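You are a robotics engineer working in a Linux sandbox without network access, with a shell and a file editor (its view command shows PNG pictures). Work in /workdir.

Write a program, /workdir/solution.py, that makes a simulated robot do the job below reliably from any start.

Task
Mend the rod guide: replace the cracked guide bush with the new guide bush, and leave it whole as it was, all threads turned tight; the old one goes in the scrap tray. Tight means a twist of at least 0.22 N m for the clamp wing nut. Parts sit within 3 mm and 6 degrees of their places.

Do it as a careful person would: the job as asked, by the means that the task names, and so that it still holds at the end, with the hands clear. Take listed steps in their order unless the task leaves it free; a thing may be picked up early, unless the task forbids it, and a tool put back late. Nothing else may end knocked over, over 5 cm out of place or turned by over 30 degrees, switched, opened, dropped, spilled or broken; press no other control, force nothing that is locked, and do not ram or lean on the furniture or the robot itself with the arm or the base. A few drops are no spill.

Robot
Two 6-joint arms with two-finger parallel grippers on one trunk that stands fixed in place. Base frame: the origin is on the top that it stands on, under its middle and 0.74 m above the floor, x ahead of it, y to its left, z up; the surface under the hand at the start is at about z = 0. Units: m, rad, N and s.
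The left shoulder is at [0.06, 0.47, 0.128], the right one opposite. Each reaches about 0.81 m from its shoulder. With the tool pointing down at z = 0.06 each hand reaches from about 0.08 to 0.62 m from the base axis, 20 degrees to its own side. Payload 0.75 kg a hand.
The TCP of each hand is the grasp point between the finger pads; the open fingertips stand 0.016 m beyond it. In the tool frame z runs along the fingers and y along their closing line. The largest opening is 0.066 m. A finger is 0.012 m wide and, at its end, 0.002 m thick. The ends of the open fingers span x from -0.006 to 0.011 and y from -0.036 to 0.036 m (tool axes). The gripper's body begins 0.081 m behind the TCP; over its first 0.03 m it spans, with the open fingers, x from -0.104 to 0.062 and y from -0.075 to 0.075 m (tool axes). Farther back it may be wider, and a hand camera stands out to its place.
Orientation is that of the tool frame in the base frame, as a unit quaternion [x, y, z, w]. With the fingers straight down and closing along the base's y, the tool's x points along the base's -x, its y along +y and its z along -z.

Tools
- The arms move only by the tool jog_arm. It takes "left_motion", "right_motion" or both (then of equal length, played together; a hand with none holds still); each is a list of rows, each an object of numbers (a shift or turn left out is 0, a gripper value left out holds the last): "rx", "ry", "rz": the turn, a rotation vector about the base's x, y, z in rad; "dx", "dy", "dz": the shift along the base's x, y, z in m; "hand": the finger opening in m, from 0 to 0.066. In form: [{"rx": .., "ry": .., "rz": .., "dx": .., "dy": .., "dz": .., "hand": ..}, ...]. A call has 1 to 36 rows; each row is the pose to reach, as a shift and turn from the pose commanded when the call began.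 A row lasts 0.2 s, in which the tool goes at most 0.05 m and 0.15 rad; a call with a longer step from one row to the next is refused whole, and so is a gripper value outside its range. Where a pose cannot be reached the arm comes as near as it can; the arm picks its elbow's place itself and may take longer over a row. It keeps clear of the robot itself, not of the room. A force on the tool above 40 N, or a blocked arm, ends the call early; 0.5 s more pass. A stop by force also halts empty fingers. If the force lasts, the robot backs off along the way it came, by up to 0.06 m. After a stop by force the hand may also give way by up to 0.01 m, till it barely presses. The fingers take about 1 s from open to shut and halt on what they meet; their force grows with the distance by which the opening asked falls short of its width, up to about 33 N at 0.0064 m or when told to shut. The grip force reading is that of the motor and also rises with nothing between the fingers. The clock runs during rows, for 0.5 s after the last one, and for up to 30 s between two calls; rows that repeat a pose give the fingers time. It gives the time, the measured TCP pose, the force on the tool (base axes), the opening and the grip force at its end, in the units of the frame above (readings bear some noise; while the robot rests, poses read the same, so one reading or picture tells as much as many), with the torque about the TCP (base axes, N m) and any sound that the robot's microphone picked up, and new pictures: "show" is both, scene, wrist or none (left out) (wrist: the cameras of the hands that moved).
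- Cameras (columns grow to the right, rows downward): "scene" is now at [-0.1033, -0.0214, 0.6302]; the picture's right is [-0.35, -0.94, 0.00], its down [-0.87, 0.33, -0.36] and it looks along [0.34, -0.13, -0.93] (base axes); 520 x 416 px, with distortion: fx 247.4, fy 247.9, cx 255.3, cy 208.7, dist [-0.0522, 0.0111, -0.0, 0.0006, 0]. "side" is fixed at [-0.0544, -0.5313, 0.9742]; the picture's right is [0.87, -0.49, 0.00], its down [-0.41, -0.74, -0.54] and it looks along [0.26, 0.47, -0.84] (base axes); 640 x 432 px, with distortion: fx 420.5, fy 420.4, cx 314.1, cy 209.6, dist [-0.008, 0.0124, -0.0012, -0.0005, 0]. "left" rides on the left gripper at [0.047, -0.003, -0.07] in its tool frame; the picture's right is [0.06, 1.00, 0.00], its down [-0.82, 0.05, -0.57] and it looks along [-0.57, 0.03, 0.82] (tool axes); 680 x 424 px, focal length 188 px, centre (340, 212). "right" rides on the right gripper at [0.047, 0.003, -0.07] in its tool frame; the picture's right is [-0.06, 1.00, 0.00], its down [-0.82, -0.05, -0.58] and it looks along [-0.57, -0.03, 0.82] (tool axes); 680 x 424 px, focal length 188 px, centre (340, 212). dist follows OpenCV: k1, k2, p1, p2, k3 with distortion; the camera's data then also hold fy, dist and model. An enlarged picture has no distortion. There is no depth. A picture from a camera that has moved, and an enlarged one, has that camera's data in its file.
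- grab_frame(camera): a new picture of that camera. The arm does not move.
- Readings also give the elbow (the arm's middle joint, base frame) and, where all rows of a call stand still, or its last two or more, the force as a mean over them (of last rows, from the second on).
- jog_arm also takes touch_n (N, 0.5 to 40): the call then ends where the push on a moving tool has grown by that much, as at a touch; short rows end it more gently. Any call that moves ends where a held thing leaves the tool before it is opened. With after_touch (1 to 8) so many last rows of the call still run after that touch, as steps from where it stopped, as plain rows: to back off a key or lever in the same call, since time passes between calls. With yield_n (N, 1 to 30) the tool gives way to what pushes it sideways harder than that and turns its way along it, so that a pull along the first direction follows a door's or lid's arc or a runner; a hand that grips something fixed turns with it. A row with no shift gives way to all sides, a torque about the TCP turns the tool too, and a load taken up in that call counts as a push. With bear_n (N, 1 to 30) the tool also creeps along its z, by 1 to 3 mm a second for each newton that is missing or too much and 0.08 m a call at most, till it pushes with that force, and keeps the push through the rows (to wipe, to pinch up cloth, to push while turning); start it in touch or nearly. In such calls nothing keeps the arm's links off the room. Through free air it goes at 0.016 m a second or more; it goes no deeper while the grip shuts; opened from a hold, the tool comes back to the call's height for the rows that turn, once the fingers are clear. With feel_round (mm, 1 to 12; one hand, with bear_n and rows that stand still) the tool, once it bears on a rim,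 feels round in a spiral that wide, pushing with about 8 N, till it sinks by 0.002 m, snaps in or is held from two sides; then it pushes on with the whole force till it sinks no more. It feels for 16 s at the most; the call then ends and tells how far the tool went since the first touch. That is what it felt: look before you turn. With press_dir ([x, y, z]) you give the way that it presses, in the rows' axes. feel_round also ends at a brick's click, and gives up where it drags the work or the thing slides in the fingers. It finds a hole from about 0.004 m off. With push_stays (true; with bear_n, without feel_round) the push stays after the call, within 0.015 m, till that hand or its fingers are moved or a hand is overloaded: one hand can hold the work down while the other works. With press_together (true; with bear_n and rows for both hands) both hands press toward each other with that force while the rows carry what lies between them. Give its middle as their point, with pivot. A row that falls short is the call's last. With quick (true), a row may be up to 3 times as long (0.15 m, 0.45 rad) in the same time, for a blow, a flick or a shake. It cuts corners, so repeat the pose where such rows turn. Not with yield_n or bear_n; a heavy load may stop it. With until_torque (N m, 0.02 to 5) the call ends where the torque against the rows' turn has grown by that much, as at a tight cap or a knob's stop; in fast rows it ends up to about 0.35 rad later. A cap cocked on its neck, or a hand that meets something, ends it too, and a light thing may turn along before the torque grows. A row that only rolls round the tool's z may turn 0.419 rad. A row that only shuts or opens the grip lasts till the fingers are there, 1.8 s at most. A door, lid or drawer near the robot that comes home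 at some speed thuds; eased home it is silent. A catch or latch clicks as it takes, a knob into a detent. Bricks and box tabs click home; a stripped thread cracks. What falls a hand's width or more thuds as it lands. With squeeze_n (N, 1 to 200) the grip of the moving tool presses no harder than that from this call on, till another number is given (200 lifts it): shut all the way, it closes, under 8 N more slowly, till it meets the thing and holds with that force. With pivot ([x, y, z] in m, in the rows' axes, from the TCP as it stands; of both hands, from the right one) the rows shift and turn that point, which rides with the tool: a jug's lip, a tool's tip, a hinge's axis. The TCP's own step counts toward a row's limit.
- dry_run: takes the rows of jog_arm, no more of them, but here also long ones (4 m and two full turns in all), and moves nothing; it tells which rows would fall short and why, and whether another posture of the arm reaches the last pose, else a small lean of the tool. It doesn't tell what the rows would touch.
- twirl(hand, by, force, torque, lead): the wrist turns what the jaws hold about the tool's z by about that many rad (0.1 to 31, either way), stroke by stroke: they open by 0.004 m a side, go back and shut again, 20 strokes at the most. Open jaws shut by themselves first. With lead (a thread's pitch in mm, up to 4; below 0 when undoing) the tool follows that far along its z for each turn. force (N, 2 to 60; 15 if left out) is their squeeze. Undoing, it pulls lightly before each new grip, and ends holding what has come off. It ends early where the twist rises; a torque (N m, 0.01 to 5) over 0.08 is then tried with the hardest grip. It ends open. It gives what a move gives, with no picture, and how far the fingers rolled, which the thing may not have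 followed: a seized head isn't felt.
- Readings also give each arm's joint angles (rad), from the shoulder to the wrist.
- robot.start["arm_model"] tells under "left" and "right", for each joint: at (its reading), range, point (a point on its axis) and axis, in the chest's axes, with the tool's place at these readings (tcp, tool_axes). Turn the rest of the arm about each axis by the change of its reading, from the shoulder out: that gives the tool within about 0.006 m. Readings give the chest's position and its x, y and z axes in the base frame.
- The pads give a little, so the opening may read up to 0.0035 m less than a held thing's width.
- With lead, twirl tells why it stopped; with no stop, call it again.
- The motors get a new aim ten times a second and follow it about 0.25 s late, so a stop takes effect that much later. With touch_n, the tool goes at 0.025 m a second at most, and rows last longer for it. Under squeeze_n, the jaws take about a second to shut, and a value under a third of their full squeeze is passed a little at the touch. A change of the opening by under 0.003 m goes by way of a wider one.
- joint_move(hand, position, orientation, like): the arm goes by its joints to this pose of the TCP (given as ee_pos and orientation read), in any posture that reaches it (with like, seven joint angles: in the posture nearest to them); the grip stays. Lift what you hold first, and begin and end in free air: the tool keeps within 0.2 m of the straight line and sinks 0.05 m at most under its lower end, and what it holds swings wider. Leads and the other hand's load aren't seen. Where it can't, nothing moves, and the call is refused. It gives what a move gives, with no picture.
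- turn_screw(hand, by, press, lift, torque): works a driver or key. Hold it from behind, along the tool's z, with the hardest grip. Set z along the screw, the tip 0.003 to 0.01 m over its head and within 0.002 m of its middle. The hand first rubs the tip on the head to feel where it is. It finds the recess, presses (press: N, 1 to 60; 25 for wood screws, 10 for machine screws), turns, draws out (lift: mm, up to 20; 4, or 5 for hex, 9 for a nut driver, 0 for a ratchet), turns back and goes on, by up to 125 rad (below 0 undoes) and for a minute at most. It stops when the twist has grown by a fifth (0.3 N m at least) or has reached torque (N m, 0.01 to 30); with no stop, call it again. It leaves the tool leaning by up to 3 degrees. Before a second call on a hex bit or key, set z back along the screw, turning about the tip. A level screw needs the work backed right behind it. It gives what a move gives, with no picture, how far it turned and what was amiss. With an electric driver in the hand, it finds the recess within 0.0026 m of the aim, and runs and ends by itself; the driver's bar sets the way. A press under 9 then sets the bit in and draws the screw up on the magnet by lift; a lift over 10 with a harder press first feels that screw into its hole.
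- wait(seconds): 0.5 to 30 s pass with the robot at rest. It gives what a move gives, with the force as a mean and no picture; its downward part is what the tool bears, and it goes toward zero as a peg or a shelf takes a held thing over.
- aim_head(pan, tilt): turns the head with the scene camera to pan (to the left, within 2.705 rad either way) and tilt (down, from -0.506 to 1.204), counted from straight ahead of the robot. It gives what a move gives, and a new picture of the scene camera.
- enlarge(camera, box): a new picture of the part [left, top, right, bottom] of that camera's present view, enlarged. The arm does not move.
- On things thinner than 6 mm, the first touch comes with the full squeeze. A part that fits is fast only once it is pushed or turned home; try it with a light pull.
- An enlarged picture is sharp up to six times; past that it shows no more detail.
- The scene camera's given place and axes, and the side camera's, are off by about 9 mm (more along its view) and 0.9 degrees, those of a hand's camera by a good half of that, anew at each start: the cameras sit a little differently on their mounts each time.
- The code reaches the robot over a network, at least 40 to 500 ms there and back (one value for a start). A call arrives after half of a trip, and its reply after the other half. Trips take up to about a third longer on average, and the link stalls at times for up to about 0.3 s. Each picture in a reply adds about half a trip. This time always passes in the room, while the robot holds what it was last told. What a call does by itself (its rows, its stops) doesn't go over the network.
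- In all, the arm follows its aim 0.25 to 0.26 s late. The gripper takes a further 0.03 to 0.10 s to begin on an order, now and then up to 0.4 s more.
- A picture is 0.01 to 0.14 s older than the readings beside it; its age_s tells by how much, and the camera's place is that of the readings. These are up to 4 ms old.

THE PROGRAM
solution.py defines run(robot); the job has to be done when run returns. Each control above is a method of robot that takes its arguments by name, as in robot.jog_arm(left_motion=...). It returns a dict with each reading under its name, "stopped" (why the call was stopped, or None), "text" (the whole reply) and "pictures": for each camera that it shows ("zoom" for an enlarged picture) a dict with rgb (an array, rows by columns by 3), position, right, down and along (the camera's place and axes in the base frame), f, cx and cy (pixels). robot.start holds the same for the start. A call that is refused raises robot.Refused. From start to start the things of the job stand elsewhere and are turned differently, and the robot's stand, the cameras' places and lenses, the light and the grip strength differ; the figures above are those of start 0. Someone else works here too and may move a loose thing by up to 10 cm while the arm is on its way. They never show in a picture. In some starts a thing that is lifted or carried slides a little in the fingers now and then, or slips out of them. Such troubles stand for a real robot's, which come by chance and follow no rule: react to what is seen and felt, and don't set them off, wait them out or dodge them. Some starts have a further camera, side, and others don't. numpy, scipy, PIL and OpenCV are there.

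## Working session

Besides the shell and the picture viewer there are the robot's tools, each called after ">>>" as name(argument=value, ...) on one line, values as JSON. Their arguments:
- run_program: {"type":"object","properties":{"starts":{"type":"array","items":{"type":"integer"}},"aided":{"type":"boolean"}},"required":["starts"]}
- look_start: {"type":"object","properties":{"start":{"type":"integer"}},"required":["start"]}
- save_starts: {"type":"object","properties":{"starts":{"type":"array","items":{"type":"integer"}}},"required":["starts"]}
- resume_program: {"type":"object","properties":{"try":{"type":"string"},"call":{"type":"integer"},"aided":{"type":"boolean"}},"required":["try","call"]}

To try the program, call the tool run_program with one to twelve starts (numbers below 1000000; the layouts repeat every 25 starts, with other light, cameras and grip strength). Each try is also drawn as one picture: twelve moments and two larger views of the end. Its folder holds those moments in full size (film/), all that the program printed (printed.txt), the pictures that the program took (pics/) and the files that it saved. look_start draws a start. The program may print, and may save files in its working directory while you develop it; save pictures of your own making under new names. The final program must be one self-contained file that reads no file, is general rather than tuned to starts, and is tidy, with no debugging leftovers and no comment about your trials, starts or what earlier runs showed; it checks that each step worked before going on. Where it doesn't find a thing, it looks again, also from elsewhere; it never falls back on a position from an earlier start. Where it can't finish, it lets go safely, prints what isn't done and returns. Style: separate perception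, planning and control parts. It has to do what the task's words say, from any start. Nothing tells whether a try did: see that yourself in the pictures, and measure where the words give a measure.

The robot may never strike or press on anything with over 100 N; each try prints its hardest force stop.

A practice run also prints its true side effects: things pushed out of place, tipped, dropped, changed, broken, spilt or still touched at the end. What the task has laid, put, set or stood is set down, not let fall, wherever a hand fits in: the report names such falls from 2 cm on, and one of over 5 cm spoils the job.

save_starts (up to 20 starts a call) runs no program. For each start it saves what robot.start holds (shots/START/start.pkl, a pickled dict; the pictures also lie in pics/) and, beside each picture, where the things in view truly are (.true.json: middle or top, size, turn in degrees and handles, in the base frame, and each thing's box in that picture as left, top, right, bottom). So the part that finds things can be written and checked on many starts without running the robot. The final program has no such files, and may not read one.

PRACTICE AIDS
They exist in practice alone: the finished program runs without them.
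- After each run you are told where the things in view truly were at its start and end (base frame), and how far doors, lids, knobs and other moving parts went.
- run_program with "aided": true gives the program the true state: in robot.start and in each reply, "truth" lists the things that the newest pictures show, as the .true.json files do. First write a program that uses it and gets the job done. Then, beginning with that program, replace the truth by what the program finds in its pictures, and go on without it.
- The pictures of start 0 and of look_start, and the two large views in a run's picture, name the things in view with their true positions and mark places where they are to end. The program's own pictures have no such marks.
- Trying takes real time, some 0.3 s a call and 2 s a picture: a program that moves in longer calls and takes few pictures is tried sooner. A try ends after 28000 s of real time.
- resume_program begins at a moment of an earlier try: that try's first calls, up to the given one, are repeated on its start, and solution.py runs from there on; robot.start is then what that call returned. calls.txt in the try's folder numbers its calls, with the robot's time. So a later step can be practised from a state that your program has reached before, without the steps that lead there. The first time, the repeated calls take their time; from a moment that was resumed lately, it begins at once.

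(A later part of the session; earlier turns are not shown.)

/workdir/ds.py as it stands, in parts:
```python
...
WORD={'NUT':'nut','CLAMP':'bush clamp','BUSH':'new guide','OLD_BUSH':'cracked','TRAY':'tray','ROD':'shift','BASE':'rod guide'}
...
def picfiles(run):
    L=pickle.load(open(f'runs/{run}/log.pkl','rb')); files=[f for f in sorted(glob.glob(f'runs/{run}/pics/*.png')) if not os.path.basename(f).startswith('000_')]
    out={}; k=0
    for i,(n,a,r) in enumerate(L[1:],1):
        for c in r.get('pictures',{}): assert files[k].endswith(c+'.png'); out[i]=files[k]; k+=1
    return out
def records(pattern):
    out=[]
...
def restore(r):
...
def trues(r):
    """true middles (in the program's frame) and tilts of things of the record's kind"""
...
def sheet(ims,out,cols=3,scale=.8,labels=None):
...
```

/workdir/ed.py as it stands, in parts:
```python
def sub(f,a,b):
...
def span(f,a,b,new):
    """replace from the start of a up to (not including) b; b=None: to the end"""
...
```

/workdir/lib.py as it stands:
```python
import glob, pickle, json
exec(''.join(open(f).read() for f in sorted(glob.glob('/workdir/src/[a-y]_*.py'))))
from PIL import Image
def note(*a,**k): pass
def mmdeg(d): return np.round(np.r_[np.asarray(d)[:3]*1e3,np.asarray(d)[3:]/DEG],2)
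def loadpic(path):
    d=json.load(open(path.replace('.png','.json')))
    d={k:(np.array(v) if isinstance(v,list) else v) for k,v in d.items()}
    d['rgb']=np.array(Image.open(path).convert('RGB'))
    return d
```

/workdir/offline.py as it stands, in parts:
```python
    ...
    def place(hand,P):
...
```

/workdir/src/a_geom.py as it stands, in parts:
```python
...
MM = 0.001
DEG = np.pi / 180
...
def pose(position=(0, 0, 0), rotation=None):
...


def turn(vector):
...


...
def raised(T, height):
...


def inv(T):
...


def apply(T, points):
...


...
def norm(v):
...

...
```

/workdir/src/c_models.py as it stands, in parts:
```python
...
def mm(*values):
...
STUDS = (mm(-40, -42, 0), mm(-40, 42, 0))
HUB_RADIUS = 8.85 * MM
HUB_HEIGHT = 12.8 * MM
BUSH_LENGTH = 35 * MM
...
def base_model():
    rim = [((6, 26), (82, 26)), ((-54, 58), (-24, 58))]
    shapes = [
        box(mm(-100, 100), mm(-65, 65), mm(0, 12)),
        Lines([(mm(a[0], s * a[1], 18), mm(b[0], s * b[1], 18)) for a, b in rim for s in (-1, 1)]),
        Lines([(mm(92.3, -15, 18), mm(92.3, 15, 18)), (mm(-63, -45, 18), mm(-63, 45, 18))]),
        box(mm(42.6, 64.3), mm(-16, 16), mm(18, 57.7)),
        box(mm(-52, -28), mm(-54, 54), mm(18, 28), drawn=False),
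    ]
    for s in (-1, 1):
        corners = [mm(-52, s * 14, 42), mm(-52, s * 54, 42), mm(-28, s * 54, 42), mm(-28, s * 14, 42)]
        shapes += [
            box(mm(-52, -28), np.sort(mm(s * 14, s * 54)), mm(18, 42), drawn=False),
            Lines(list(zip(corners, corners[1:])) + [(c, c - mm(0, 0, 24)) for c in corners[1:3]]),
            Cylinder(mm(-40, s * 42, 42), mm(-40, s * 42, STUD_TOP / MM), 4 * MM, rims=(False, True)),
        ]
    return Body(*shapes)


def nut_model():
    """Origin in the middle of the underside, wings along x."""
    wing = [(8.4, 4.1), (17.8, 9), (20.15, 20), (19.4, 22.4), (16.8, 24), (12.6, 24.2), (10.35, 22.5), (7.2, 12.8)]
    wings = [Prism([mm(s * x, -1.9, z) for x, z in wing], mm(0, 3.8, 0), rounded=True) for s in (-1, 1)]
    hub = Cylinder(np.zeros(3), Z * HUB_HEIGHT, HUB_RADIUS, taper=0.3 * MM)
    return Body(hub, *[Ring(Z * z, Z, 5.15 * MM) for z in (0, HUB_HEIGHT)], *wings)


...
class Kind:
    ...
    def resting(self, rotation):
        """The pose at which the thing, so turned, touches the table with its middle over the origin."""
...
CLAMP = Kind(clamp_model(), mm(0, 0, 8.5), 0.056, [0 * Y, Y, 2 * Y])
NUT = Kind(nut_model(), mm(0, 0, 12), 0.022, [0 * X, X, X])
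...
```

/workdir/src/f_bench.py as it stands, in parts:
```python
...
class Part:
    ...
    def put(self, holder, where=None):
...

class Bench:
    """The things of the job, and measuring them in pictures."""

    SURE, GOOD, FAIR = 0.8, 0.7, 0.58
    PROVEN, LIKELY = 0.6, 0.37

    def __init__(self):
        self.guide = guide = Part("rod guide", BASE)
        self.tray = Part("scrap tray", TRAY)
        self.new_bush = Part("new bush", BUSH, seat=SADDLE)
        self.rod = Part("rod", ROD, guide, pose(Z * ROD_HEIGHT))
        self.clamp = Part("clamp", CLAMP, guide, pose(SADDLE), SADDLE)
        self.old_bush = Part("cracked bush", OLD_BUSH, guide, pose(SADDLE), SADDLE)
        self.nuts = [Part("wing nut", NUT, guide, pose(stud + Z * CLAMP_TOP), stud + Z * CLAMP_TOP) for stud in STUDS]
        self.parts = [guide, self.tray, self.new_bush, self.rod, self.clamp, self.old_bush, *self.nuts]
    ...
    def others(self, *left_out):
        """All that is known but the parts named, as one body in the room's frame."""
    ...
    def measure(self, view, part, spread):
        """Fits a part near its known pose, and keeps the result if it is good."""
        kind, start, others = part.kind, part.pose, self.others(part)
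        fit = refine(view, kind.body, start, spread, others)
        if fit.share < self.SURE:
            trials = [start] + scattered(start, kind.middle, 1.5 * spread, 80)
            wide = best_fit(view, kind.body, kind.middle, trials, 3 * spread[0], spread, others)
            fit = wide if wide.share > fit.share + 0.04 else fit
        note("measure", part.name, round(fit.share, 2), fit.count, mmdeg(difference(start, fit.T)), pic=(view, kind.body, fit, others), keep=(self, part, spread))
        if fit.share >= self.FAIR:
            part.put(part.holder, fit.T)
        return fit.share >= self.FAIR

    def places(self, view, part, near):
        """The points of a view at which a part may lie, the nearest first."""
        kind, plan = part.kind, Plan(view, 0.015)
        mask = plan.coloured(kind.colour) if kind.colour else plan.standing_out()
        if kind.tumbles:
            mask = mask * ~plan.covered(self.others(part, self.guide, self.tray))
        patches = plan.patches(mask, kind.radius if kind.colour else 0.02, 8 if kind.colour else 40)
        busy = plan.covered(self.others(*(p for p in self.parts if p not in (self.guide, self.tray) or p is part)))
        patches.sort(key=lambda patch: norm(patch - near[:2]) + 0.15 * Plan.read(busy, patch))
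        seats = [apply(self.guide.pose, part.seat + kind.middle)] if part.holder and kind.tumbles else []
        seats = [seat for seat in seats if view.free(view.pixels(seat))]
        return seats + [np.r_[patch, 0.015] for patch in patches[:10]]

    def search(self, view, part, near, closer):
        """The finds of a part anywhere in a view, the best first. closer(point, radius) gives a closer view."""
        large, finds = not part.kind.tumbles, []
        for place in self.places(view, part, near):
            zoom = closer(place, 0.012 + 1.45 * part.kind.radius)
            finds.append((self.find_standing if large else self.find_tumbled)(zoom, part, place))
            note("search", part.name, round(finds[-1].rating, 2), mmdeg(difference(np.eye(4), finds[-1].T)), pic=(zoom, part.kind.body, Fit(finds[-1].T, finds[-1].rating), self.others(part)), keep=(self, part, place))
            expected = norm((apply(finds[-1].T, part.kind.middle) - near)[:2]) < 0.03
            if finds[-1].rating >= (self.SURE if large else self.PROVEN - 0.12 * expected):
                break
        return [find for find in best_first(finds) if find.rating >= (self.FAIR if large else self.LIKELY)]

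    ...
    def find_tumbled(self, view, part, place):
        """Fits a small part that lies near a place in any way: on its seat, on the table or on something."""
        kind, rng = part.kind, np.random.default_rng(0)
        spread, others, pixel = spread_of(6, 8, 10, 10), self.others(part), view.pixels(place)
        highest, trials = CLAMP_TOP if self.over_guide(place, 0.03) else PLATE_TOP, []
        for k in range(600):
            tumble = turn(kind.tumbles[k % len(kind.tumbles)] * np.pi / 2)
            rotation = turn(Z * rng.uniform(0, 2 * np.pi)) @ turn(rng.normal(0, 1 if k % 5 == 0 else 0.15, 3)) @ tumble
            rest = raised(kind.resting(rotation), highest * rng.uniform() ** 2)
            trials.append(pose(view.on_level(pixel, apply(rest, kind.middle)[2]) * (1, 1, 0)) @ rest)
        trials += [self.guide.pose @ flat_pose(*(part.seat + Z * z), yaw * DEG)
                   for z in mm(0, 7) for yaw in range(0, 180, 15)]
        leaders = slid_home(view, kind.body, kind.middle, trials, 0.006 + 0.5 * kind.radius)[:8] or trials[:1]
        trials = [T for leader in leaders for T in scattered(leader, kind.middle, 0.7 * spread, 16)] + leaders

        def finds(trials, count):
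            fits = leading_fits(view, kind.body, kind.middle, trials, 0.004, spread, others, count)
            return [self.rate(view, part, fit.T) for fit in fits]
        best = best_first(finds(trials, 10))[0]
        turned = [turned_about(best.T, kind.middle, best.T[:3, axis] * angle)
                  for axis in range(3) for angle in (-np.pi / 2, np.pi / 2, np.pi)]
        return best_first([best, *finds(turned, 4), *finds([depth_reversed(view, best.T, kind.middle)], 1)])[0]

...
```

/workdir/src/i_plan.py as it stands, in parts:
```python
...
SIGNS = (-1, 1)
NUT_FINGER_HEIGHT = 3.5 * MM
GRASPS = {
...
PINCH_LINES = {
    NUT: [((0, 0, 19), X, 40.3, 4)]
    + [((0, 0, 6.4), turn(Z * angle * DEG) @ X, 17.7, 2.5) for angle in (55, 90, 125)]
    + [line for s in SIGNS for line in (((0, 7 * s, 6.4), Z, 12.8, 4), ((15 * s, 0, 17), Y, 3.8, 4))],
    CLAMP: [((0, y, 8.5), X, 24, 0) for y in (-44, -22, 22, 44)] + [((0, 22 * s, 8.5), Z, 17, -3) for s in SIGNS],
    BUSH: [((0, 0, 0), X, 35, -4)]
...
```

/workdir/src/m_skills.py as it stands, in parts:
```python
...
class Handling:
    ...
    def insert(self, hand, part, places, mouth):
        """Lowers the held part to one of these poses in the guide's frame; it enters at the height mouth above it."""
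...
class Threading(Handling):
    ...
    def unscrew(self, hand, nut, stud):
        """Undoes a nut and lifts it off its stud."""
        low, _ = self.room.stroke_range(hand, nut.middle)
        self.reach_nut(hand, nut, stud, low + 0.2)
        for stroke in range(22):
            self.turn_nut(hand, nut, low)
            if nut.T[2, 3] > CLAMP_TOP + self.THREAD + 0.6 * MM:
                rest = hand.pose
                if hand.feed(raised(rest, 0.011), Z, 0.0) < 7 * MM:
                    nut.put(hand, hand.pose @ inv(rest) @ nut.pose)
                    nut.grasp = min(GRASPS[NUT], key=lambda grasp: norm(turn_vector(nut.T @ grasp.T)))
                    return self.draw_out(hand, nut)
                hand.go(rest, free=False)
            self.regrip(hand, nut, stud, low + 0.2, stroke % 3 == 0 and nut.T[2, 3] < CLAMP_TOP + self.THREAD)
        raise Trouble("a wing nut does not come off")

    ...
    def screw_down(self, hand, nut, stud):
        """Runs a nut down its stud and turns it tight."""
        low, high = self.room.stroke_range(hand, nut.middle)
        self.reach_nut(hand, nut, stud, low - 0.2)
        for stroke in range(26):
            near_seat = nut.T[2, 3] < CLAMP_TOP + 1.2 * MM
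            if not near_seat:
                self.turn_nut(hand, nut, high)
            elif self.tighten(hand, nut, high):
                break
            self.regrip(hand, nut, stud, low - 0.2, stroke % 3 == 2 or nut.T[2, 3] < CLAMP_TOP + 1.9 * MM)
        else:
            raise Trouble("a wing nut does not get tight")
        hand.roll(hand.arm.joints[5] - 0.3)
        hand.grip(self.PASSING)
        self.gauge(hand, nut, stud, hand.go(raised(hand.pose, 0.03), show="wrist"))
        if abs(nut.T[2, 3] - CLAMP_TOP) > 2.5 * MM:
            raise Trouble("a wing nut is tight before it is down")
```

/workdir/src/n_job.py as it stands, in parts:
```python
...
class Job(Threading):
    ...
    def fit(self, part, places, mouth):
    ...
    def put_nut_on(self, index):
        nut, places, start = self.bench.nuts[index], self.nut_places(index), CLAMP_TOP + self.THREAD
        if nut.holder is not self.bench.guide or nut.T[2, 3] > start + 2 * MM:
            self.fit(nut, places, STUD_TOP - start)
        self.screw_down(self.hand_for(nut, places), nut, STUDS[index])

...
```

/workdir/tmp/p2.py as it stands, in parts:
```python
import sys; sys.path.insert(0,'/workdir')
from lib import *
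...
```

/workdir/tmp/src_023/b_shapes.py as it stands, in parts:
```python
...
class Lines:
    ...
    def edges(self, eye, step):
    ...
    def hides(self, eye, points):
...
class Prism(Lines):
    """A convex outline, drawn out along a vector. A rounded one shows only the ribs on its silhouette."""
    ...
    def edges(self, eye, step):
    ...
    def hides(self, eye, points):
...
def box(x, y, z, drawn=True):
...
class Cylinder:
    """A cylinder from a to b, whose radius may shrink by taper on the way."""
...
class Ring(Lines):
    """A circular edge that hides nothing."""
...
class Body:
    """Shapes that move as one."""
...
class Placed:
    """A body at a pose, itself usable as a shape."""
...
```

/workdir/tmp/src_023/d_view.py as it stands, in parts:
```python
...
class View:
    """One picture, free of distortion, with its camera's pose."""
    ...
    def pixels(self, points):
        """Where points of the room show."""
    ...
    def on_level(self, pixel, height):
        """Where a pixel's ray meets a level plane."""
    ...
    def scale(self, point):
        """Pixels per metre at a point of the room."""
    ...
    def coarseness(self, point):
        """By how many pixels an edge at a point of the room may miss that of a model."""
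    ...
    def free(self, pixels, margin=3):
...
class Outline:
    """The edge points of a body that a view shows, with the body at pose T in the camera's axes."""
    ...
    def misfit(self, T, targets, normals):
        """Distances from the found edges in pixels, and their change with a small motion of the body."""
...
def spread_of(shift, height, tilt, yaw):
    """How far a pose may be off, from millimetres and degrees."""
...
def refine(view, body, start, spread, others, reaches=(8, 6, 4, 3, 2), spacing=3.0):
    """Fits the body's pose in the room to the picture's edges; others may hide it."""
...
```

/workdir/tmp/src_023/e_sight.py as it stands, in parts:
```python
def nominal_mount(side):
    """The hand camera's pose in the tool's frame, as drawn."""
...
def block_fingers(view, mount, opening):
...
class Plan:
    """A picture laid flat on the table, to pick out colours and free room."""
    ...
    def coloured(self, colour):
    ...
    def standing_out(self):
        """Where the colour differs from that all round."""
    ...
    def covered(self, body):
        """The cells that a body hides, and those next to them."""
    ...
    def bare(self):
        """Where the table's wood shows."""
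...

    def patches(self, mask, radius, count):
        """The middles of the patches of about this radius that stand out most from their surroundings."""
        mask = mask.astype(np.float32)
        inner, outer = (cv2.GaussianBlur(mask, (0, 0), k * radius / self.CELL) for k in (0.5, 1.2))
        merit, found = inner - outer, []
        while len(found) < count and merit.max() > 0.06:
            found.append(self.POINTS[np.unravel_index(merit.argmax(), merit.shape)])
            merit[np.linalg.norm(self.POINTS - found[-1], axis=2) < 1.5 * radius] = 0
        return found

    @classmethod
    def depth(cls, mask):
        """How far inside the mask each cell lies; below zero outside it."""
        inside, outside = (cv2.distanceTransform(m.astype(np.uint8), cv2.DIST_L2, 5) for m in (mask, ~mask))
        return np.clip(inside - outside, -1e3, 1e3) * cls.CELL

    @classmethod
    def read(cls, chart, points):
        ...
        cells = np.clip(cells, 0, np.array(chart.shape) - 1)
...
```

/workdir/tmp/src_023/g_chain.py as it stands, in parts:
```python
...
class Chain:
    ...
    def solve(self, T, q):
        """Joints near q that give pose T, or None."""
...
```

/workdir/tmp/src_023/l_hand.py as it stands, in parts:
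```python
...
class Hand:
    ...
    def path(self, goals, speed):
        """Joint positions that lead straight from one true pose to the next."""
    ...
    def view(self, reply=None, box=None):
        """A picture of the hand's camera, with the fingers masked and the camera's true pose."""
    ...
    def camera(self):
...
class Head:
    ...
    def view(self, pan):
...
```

```bash
cd /workdir && cat > tmp/p3.py <<'EOF'
import sys; sys.path.insert(0,'/workdir')
from ds import *
from scipy.optimize import minimize
R=[r for r in records('026_*') if r['kind']=='NUT' and r['what']=='measure' and r['share']>.6]
def cls(r):
    t=[t for t in trues(r) if norm(t[0]-apply(r['T'],NUT.middle))<.015]; return t[0] if t else None
data=[]
for r in R:
    t=cls(r)
    if t and r['state'][r['index']][4]=='type' and t[0][2]<.013 and abs(np.degrees(np.arccos(r['T'][2,2]))-t[1])<12:
        v,b,p=restore(r); data.append((v,r['T'],b.others(p),t))
for lo,hi in((0,10),(80,100),(110,125)):
    e=[(apply(T,NUT.middle)-t[0])[2]*1e3 for v,T,o,t in data if lo<=t[1]<=hi]; print(lo,len(e),np.round(e,1))
W0=np.array([(8.4, 4.1), (17.8, 9), (20.15, 20), (19.4, 22.4), (16.8, 24), (12.6, 24.2), (10.35, 22.5), (7.2, 12.8)])
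def model(x):
    z0,z1,r0,r1,th=x[:5]; W=x[5:].reshape(-1,2)
    wings=[Prism([mm(s*a,-th,z) for a,z in W],mm(0,2*th,0),rounded=True) for s in(-1,1)]
    return Body(Cylinder(Z*z0*MM,Z*z1*MM,r0*MM,taper=(r0-r1)*MM),*[Ring(Z*z*MM,Z,5.15*MM) for z in(z0,z1)],*wings)
x=np.r_[0,12.8,8.85,8.55,1.9,W0.ravel()]
side=[d for d in data if d[3][1]>80]
for it in range(4):
    B=model(x); H=np.eye(len(x))*1/1.0**2*30; g=H@(x-np.r_[0,12.8,8.85,8.55,1.9,W0.ravel()]); sh=[]; he=[]
    for v,T,o,t in side+data[::3]:
        m=apply(T,NUT.middle); ray=m-v.camera[:3,3]; T0=pose(ray*(t[0][2]-m[2])/ray[2])@T
        f=refine(v,B,T0,spread_of(3,.3,4,4),o,(5,4,3,2)); sh.append(f.share); he.append(apply(refine(v,B,T0,spread_of(5,6,5,5),o).T,NUT.middle)[2]-t[0][2])
        C=inv(v.camera)@f.T; ol=Outline(v,B,C,[Placed(o,inv(f.T))],3.0); tg,n,w=ol.search(C,4*v.coarseness(m)); res,J=ol.misfit(C,tg,n)
        eye=inv(C)[:3,3]; step=max(3*norm(eye)/v.f,.5*MM); P,_=B.edges(eye,step); idx=[np.argmin(np.linalg.norm(P-p,axis=1)) for p in ol.points]
        D=np.zeros((len(res),len(x)))
        for k in range(len(x)):
            P2,_=model(x+np.eye(len(x))[k]*1e-3).edges(eye,step)
            if len(P2)==len(P): D[:,k]=((P2-P)[idx]*J[:,:3]).sum(1)/1e-3
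        w=w/(1+(res/2)**2)**2*.1; S=np.diag(1/np.r_[.003,.003,.003,.1,.1,.1]**2); u=f.T[2,:3]; S[:3,:3]+=np.outer(u,u)/.0007**2
        A=J.T@(w[:,None]*J)+S; Bm=J.T@(w[:,None]*D); H+=D.T@(w[:,None]*D)-Bm.T@np.linalg.solve(A,Bm); g+=D.T@(w*res)-Bm.T@np.linalg.solve(A,J.T@(w*res))
    n=len(side); print(it,np.round(x,2),'share',np.mean(sh[:n]).round(3),np.mean(sh[n:]).round(3),'height err',(np.mean(he[:n])*1e3).round(2),(np.std(he[:n])*1e3).round(2))
    x=x-np.linalg.solve(H,g)
print(np.round(x,2))
EOF
time python3 tmp/p3.py
```

```text
0 40 [-0.6 -0.7 -0.1 -0.3 -1.2 -0.7 -0.1  0.2 -0.2  0.5  0.1  0.6  0.6  0.9 -0.8 -0.7  0.4  0.8 -0.3 -0.9 -0.5  0.1 -0.5  0.3 -0.2 -0.3 -0.3 -0.8 -0.3 -0.4 -0.  -0.4 -0.5 -0.2 -0.1  0.   0.1 -0.5  0.
  0.4]
80 27 [-2.1 -3.3 -2.6 -0.2 -7.2 -1.2 -0.8 -2.  -2.6 -1.7 -2.  -1.4 -2.5 -1.9 -1.1  1.1  0.9 -2.5 -1.6 -2.5  0.1 -1.3 -3.8 -1.1 -3.  -2.1 -1.9]
110 9 [ 0.8  0.5 -1.7  0.4  0.1 -5.1 -5.8 -3.6 -3.1]
0 [ 0.   12.8   8.85  8.55  1.9   8.4   4.1  17.8   9.   20.15 20.   19.4  22.4  16.8  24.   12.6  24.2  10.35 22.5   7.2  12.8 ] share 0.704 0.768 height err -1.37 1.33
1 [ 0.11 12.7   8.89  8.59  1.93  8.57  4.12 17.84  8.99 20.09 19.94 19.31 22.4  16.83 23.98 12.62 24.14 10.44 22.46  7.21 12.79] share 0.738 0.788 height err -1.06 1.27
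2 [ 0.21 12.63  8.92  8.6   1.95  8.71  4.14 17.87  8.99 20.07 19.91 19.25 22.41 16.84 23.97 12.65 24.11 10.5  22.43  7.24 12.84] share 0.762 0.799 height err -0.76 1.2
3 [ 0.28 12.57  8.95  8.61  1.97  8.82  4.16 17.9   9.   20.08 19.87 19.21 22.42 16.85 23.95 12.66 24.1  10.53 22.41  7.29 12.91] share 0.783 0.82 height err -0.43 1.12
[ 0.33 12.53  8.97  8.62  1.98  8.91  4.17 17.92  8.99 20.08 19.86 19.2  22.41 16.84 23.94 12.66 24.08 10.56 22.38  7.33 12.96]
real	0m27.948s
user	0m27.143s
sys	0m0.347s
```

```bash
cd /workdir && sed -i 's/for it in range(4):/for it in range(10):/; s/x=x-np.linalg.solve(H,g)/x=x-1.8*np.linalg.solve(H,g)/' tmp/p3.py && python3 tmp/p3.py | tail -6
```

```text
5 [ 0.43 12.44  9.01  8.65  2.01  9.2   4.17 17.95  8.9  20.12 19.86 19.21 22.34 16.81 23.87 12.69 23.99 10.7  22.33  7.51 13.21] share 0.8 0.826 height err 0.31 1.26
6 [ 0.44 12.44  9.02  8.65  2.01  9.25  4.17 17.95  8.9  20.13 19.88 19.24 22.32 16.79 23.88 12.7  23.99 10.7  22.33  7.53 13.23] share 0.802 0.826 height err 0.31 1.31
7 [ 0.47 12.46  9.02  8.65  2.02  9.28  4.21 17.94  8.91 20.14 19.88 19.27 22.3  16.79 23.9  12.69 24.   10.7  22.34  7.55 13.27] share 0.802 0.826 height err 0.32 1.31
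8 [ 0.45 12.44  9.03  8.65  2.02  9.29  4.19 17.94  8.88 20.15 19.85 19.26 22.28 16.79 23.87 12.69 23.98 10.71 22.33  7.57 13.29] share 0.805 0.827 height err 0.33 1.3
9 [ 0.46 12.45  9.03  8.65  2.02  9.3   4.21 17.95  8.89 20.16 19.84 19.28 22.27 16.77 23.88 12.67 23.98 10.71 22.34  7.59 13.33] share 0.805 0.828 height err 0.35 1.3
[ 0.48 12.46  9.04  8.66  2.02  9.32  4.23 17.96  8.91 20.16 19.86 19.29 22.27 16.75 23.89 12.67 23.99 10.71 22.35  7.6  13.35]
```

```bash
cd /workdir && cp -r src tmp/src_026 && grep -h "nut at" runs/022_start7[5-9]/log.txt | awk '{print $6}' | sort -n | awk '$1<60' | awk '{s+=$1;n++} END{print s/n, n}'; for r in runs/022_start7[7-9] runs/022_start8[0-3]; do grep -h "nut at" $r/log.txt | sed -n '1p;$p' | awk '{printf "%s ", $6}'; done; echo; cat > tmp/e82.py <<'EOF'
import sys; sys.path.insert(0,'/workdir')
from ed import *
sub('c','HUB_RADIUS = 8.85 * MM\nHUB_HEIGHT = 12.8 * MM','HUB_RADIUS = 9 * MM\nHUB_HEIGHT = 12 * MM')
span('c','    wing = [(8.4, 4.1)','    return Body(hub','''    wing = [(8.8, 3.5), (17.95, 8.45), (20.15, 19.4), (19.3, 21.8), (16.75, 23.45), (12.7, 23.55), (10.7, 21.9), (7.3, 12)]
    wings = [Prism([mm(s * x, -2, z) for x, z in wing], mm(0, 4, 0), rounded=True) for s in (-1, 1)]
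    hub = Cylinder(np.zeros(3), Z * HUB_HEIGHT, HUB_RADIUS, taper=0.35 * MM)
''')
sub('c','''        box(mm(42.6, 64.3)''','''        box(mm(-63, -17), mm(-58, 58), mm(12, 18), drawn=False),
        box(mm(-17, 92.3), mm(-26, 26), mm(12, 18), drawn=False),
        box(mm(42.6, 64.3)''')
sub('i','NUT_FINGER_HEIGHT = 3.5 * MM','NUT_FINGER_HEIGHT = 3.2 * MM')
span('i','    NUT: [((0, 0, 19), X','    CLAMP: [((0, y','''    NUT: [((0, 0, 18.5), X, 40.3, 4)]
    + [((0, 0, 6), turn(Z * angle * DEG) @ X, 17.7, 2.5) for angle in (55, 90, 125)]
    + [line for s in SIGNS for line in (((0, 7 * s, 6), Z, 12.4, 5.5), ((15 * s, 0, 17), Y, 4, 4))],
''')
sub('m','CLAMP_TOP + self.THREAD + 0.6 * MM','CLAMP_TOP + self.THREAD + 1 * MM')
sub('m','CLAMP_TOP + 1.2 * MM','CLAMP_TOP + 1.6 * MM')
sub('m','CLAMP_TOP + 1.9 * MM','CLAMP_TOP + 2.3 * MM')
sub('n','start + 2 * MM','start + 2.5 * MM')
sub('f','''        if fit.share >= self.FAIR:
            part.put(part.holder, fit.T)
''','''        if fit.share >= self.FAIR:
            part.put(part.holder, grounded(view, kind, fit.T) if part.holder is Table and kind.tumbles else fit.T)
''')
sub('f','''class Bench:''','''def grounded(view, kind, T):
    """A part's pose, slid along the line of sight until it rests on the table, if it nearly does."""
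    height, ray = apply(T, kind.points)[:, 2].min(), (T - view.camera)[:3, 3]
    return pose(-ray * height / ray[2]) @ T if height < 3.5 * MM else T


class Bench:''')
span('f','    def places(self, view','    def search(','''    def places(self, view, part, near):
        """The points of a view at which a part may lie, the likeliest first: where the colour tells, or on the guide."""
        kind, plan = part.kind, Plan(view, 0.015)
        mask = plan.coloured(kind.colour) if kind.colour else plan.standing_out() * ~plan.coloured("blue")
        if kind.tumbles and not kind.colour:
            mask = mask * ~plan.bare() * ~plan.covered(self.others(part))
        patches = plan.patches(mask, kind.radius if kind.colour else 0.016, 8 if kind.colour else 40)
        places = [(norm(patch - near[:2]) - 0.25 * merit, np.r_[patch, 0.015]) for patch, merit in patches]
        if part.holder and kind.tumbles:
            perches = apply(self.guide.pose, [part.seat + kind.middle, *self.PERCHES])
            places += [(norm((perch - near)[:2]) - 0.04 * (k == 0), perch)
                       for k, perch in enumerate(perches) if view.free(view.pixels(perch))]
        return [place for _, place in sorted(places, key=lambda pair: pair[0])[:10]]

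''')
sub('f','''    PROVEN, LIKELY = 0.6, 0.37
''','''    PROVEN, LIKELY = 0.6, 0.37
    PERCHES = mm((-40, 0, 58), (-40, -28, 62), (-40, 28, 62), (-8, -18, 30), (-8, 18, 30), (24, -18, 30), (24, 18, 30))
''')
sub('f','''            trials.append(pose(view.on_level''','''            trials.append(pose(view.on_level''')
sub('f','''            rest = raised(kind.resting(rotation), highest * rng.uniform() ** 2)
''','''            floor = highest * rng.uniform() ** 2 if k % 2 else rng.uniform(place[2] - 0.02, place[2])
            rest = raised(kind.resting(rotation), max(floor, 0))
''')
span('e','    def patches(self','    @classmethod\n    def depth','''    def patches(self, mask, radius, count):
        """The middles of the patches of about this radius that stand out most, and by how much they do."""
        mask = mask.astype(np.float32)
        inner, outer = (cv2.GaussianBlur(mask, (0, 0), k * radius / self.CELL) for k in (0.5, 1.2))
        merit, found = inner - outer, []
        while len(found) < count and merit.max() > 0.06:
            middle = self.POINTS[np.unravel_index(merit.argmax(), merit.shape)]
            found.append((middle, float(merit.max())))
            merit[np.linalg.norm(self.POINTS - middle, axis=2) < 1.5 * radius] = 0
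        return found

''')
EOF
python3 tmp/e82.py; cat > tmp/p4.py <<'EOF'
import sys; sys.path.insert(0,'/workdir')
from ds import *
import ds
def groups():
    out=[]
    for pat in('023_*','026_*'):
        R=[r for r in records(pat) if r['what']=='search' and r['kind'] in('NUT','CLAMP','OLD_BUSH')]
        for i,r in enumerate(R):
            if i and R[i-1]['run']==r['run'] and R[i-1]['call']==r['call']-1: out[-1][1].append(r['extra']); continue
            out.append((r,[r['extra']]))
    return out
res=[]; seen=set(); bad=[]
for r,old in groups():
    F=picfiles(r['run']); f=F.get(r['call']-1)
    if not f or 'zoom' in f: continue
    _,b,p=restore(r); v=View(loadpic(f)); v.camera=r['camera'].copy(); side=f.split('_')[-1][:-4]
    if side!='scene': block_fingers(v,nominal_mount(side),.066)
    twins=[q.middle for q in b.parts if q.kind is p.kind and q is not p and not q.lost]
    t=[t for t in trues(r) if all(norm(t[0]-m)>.012 for m in twins)]
    if len(t)!=1: continue
    m=t[0][0]
    if side=='scene': m=[np.array(x['centre']) for x in r['truth'] if WORD[r['kind']] in x['name'] and x.get('tilt')==t[0][1]][0]
    key=(r['run'],side=='scene',tuple(np.round(m*100)),tuple(np.round(v.camera[:3,3]*50)))
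    if key in seen or not v.free(v.pixels(m)) or b.others(p).hides(v.camera[:3,3],m[None]+Z*.004)[0]: continue
    seen.add(key); near=p.middle if side=='scene' else v.on_level(v.centre+(0,-60),0.015) if 0 else p.middle
    tol=.017 if r['kind']!='CLAMP' else .035
    def rank(P):
        d=[norm(v.pixels(x)-v.pixels(m))/v.scale(m) for x in P]; return next((i for i,x in enumerate(d) if x<tol),99)
    new=b.places(v,p,near); res.append((r['kind'],side=='scene',rank(old),rank(new),norm((m-near)[:2])))
    if rank(new)>9 and norm((m-near)[:2])<.15: bad.append((r['id'],v,new,m))
for kind in('NUT','CLAMP','OLD_BUSH'):
    for head in(False,True):
        a=np.array([x[2:] for x in res if x[0]==kind and x[1]==head and x[4]<.15])
        if len(a): print(kind,'head' if head else 'hand',len(a),'old top1/3/10',[(a[:,0]<k).sum() for k in(1,3,11)],'new',[(a[:,1]<k).sum() for k in(1,3,11)])
ims=[]
for i,v,new,m in bad[:12]:
    im=v.rgb.copy()
    for x in new: cv2.circle(im,tuple(v.pixels(x).astype(int)),3,(0,255,0),1)
    c=v.pixels(m); cv2.circle(im,tuple(c.astype(int)),int(.025*v.scale(m)),(255,0,255),1); h=int(.11*v.scale(m)); im=cv2.getRectSubPix(im,(int(h*1.6),h),tuple(map(float,c))); ims.append(cv2.resize(im,(680,424)))
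print(len(bad)); sheet(ims,'tmp/m.png',4,.5,[x[0] for x in bad])
EOF
time python3 tmp/p4.py
```

```text
59.0474 38
58.62 58.38 59.55 57.85 59.36 58.3 58.6 58.6 58.73 58.35 59.53 58.29 59.22 59.98 Traceback (most recent call last):
  File "/workdir/tmp/p4.py", line 13, in <module>
    for r,old in groups():
                 ~~~~~~^^
  File "/workdir/tmp/p4.py", line 7, in groups
    R=[r for r in records(pat) if r['what']=='search' and r['kind'] in('NUT','CLAMP','OLD_BUSH')]
                  ~~~~~~~^^^^^
  File "/workdir/ds.py", line 15, in records
    run=f.split('/')[1]; F=picfiles(run)
                           ~~~~~~~~^^^^^
  File "/workdir/ds.py", line 10, in picfiles
    for c in r.get('pictures',{}): assert files[k].endswith(c+'.png'); out[i]=files[k]; k+=1
                                          ~~~~~~~~~~~~~~~~~^^^^^^^^^^
AssertionError

real	0m0.809s
user	0m0.616s
sys	0m0.162s
```

View /workdir/tmp/m.png

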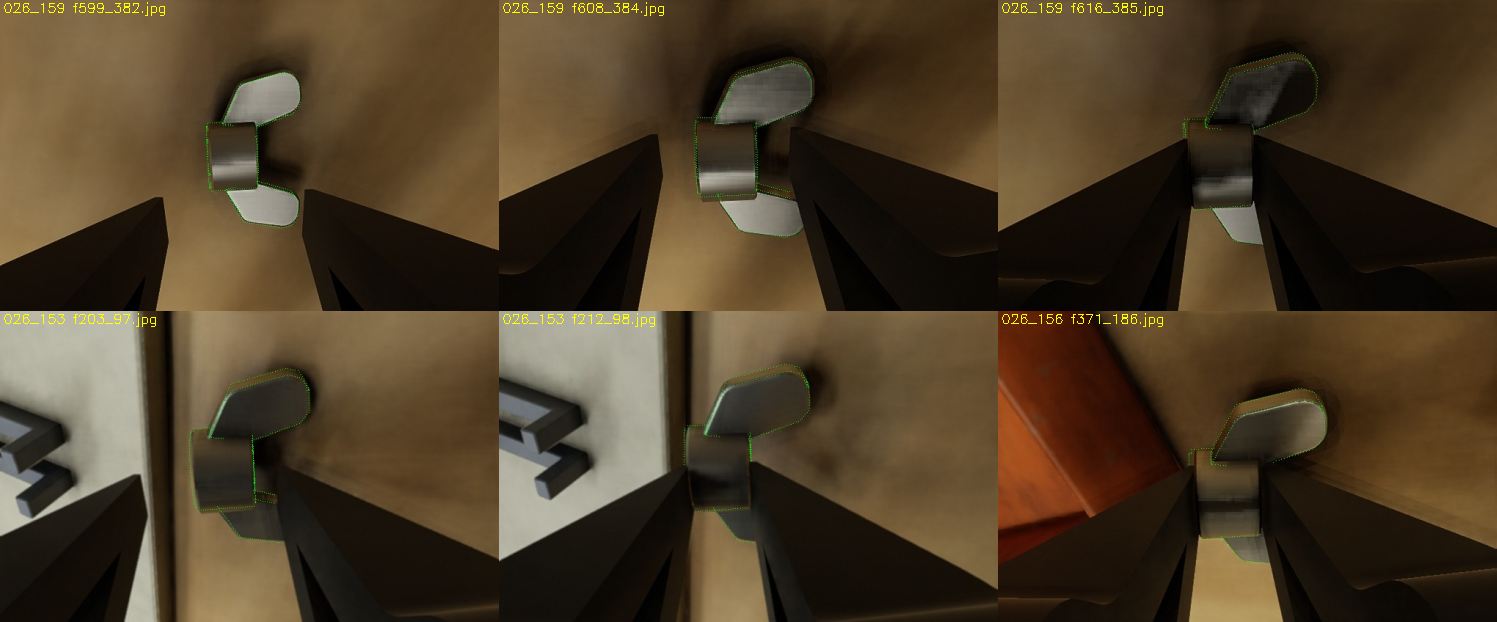

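```bash
cd /workdir && sed -i "s#sorted(glob.glob(f'runs/{run}/pics/\*.png'))#sorted(glob.glob(f'runs/{run}/pics/*.png'),key=lambda f:int(os.path.basename(f).split('_')[0]))#" ds.py && time python3 tmp/p4.py
```

```text
NUT hand 146 old top1/3/10 [np.int64(26), np.int64(90), np.int64(108)] new [np.int64(89), np.int64(115), np.int64(126)]
NUT head 27 old top1/3/10 [np.int64(0), np.int64(3), np.int64(5)] new [np.int64(4), np.int64(10), np.int64(10)]
CLAMP hand 11 old top1/3/10 [np.int64(10), np.int64(10), np.int64(11)] new [np.int64(8), np.int64(11), np.int64(11)]
OLD_BUSH hand 2 old top1/3/10 [np.int64(0), np.int64(2), np.int64(2)] new [np.int64(1), np.int64(2), np.int64(2)]
OLD_BUSH head 1 old top1/3/10 [np.int64(0), np.int64(0), np.int64(1)] new [np.int64(0), np.int64(1), np.int64(1)]
37
real	0m53.135s
user	1m0.342s
sys	0m1.246s
```

View /workdir/tmp/m.png

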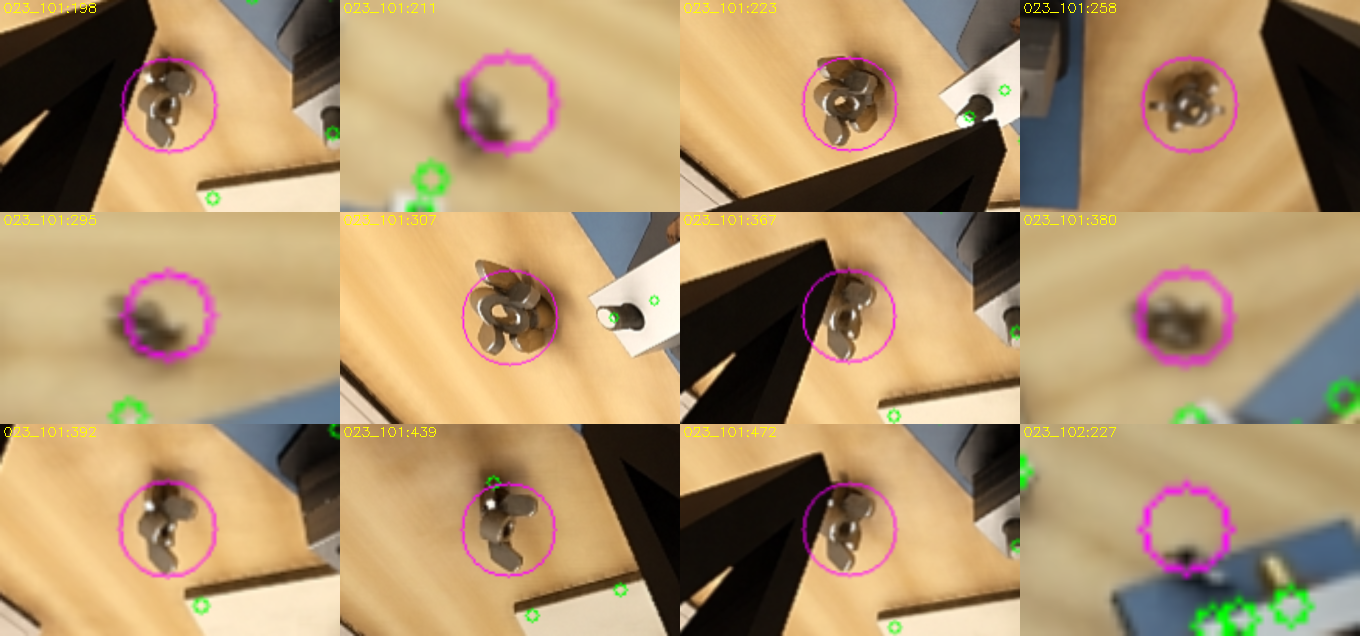

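```bash
cd /workdir && sed -i "s/if rank(new)>9 and norm/if '_start101' not in r['run'] and side!='scene' and rank(new)>9 and norm/" tmp/p4.py && python3 tmp/p4.py | tail -1
```

```text
12
```

View /workdir/tmp/m.png

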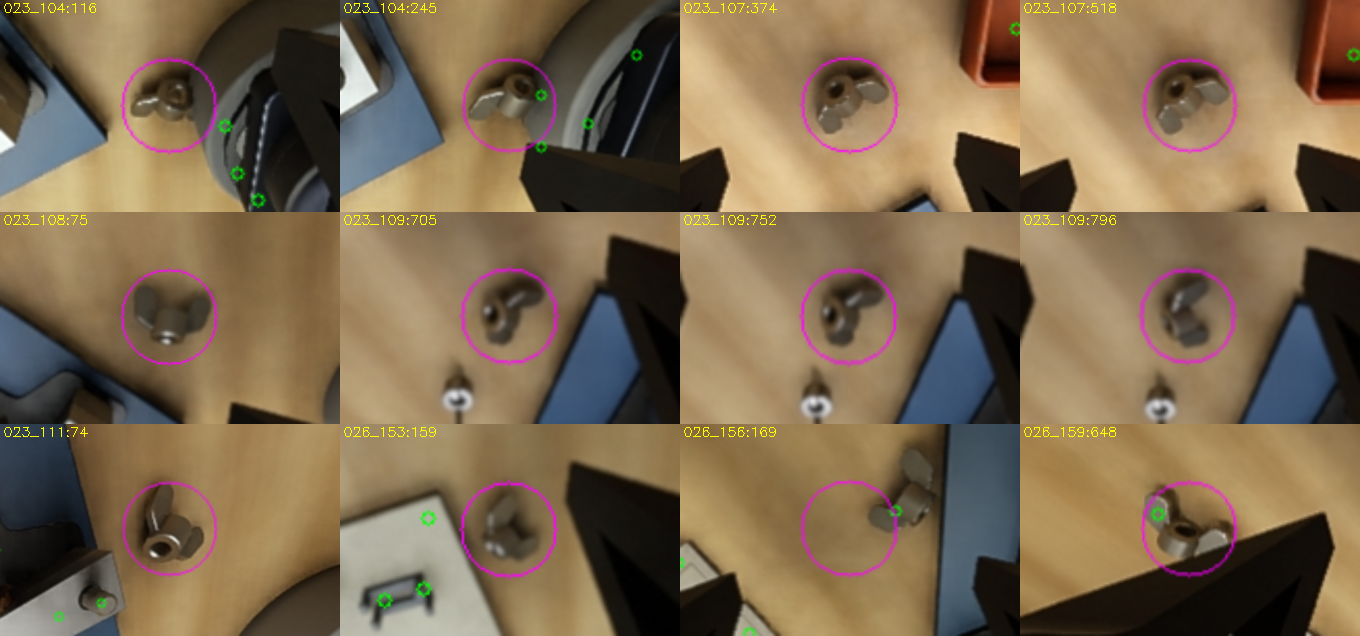

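```bash
cd /workdir && sed -i 's/mask = mask \* ~plan.bare() \* ~plan.covered/mask = mask * ~plan.covered/' src/f_bench.py && python3 tmp/p4.py | sed 's/np.int64//g'; sed -i 's/mask = mask \* ~plan.covered/mask = mask * (1 - 0.3 * plan.bare()) * ~plan.covered/' src/f_bench.py && python3 tmp/p4.py | sed 's/np.int64//g'
```

```text
NUT hand 146 old top1/3/10 [(26), (90), (108)] new [(94), (123), (134)]
NUT head 27 old top1/3/10 [(0), (3), (5)] new [(11), (17), (17)]
CLAMP hand 11 old top1/3/10 [(10), (10), (11)] new [(5), (11), (11)]
OLD_BUSH hand 2 old top1/3/10 [(0), (2), (2)] new [(1), (1), (2)]
OLD_BUSH head 1 old top1/3/10 [(0), (0), (1)] new [(0), (0), (1)]
4
NUT hand 146 old top1/3/10 [(26), (90), (108)] new [(99), (126), (135)]
NUT head 27 old top1/3/10 [(0), (3), (5)] new [(8), (17), (17)]
CLAMP hand 11 old top1/3/10 [(10), (10), (11)] new [(8), (11), (11)]
OLD_BUSH hand 2 old top1/3/10 [(0), (2), (2)] new [(1), (1), (2)]
OLD_BUSH head 1 old top1/3/10 [(0), (0), (1)] new [(0), (0), (1)]
3
```

```bash
cd /workdir && grep -n "plan.bare()" src/f_bench.py && sed -n '/def crowding/,/def cost/p;/def viewpoint/,/def stroke_range/p' src/i_plan.py && sed -n '/def seize/,/def draw_out/p' src/m_skills.py && ls tmp/e8*
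```

```text
127:            mask = mask * (1 - 0.3 * plan.bare()) * ~plan.covered(self.others(part))
    def crowding(self, hand, q):
        """A measure of how near the gripper comes to the pole, which leans back, and to the tall things."""
        hull = apply(hand.chain.tool_pose(q), np.vstack([GRIPPER, finger_skin(0.04)]))
        pole = np.hypot(hull[:, 0] + np.maximum(0.4 * hull[:, 2] - 0.035, 0), hull[:, 1]).min() - self.POLE_RADIUS
        hull = apply(hand.bearings.true_pose(q), GRIPPER)
        gaps = np.array([pole, (Plan.read(self.ahead, hull) + 0.3 * hull[:, 2]).min()])
        return 10 * np.maximum(self.MARGIN - gaps, 0).sum() + 100 * max(0.005 - pole, 0)

    def strain(self, hand, q):
        """A measure of how near the arm is to being stretched, folded, or straight in the wrist."""
        elbow, twist, pitch, roll = q[2], abs(q[3]), q[4], abs(q[5])
        if roll > 2.75 or pitch < 0.3 or twist > 1.6:
            return np.inf
        wrist = 4 * max(0.7 - pitch, 0) + 4 * max(twist - 1, 0) + 0.01 * roll ** 2
        return wrist + 8 * max(elbow - 2.3, 0) * max(twist - 0.2, 0) + 15 * max(0.03 - hand.chain.spare(q), 0)

    def cost(self, hand, poses):
    def viewpoint(self, hand, spot, unlike=None):
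        """A pose from which the hand's camera sees a spot of the table; from another side than the view unlike."""
        back = (hand.chain.shoulder - spot) * (1, 1, 0)
        tip = spot * (1, 1, 0) + unit(back) * max(0.01, norm(back) - 0.52) + Z * max(0.1, spot[2] + 0.06)
        options = [from_above(tip + away, heading(back) + k * np.pi / 4)
                   for away in (0 * X, unit(back) * 0.06, unit(tip * (1, 1, 0)) * 0.06) for k in range(-2, 3)]
        if unlike:
            former = unit(unlike.camera[:3, 3] - spot)
            options = sorted(options, key=lambda T: unit((T @ hand.mount)[:3, 3] - spot) @ former)[:8]
        return options[self.easiest(hand, [[T] for T in options])]

    def stroke_range(self, hand, tip):
    def seize(self, hand, part, places, anyhow=False):
        """Goes to a part, looks at it twice on the way down, and grips it."""
        built_in = part.holder is self.bench.guide
        spread = spread_of(1.5, 1, 1.5, 1.5) if built_in else spread_of(5, 6, 5, 5)
        for _ in range(4):
            grasp, cost = self.room.best_grasp(hand, part, places, anyhow)
            if cost == np.inf:
                raise Trouble(f"the {part.name} is out of the {hand.side} arm's reach")
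            planned = part.pose @ grasp.T
            reply = self.travel(hand, planned @ pose(-Z * self.HOVER), opening=grasp.opening, show="wrist")
            self.look(hand, reply, built_in)
            self.find(hand, part, spread)
            change = difference(planned, part.pose @ grasp.T)
            if norm(change[:3]) < 6 * MM and norm(change[3:]) < 10 * DEG:
                break
        else:
            raise Trouble(f"the {part.name} does not keep its place", part)
        goal, short = part.pose @ grasp.T, 0.0
        part.tries.append(goal)
        if grasp.proper and (built_in or not self.bench.over_guide(part.middle, 0.02)):
            hand.go(goal, speed=0.012)
        else:
            short = hand.feed(goal, goal[:3, 2], 0.0)
        if short > 7 * MM:
            raise Trouble(f"the fingers do not get down to the {part.name}", part)
        self.look(hand, insist=built_in)
        self.find(hand, part, spread / 2)
        goal = part.pose @ grasp.T
        held_back = min((inv(goal) @ hand.pose)[2, 3], 0.0) if short > 2 * MM else 0.0
        hand.settle(goal @ pose(Z * held_back), within=1 * MM)
        hand.grip(0.0)
        note("seize", part.name, grasp.proper, ft(hand))
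        if abs(hand.opening + 1 * MM - grasp.width) > 2.5 * MM:
            raise Trouble(f"the {part.name} was not gripped", part)
        part.put(hand)
        part.grasp = grasp

    def draw_out(self, hand, part):
tmp/e8.py
tmp/e81.py
tmp/e82.py
```

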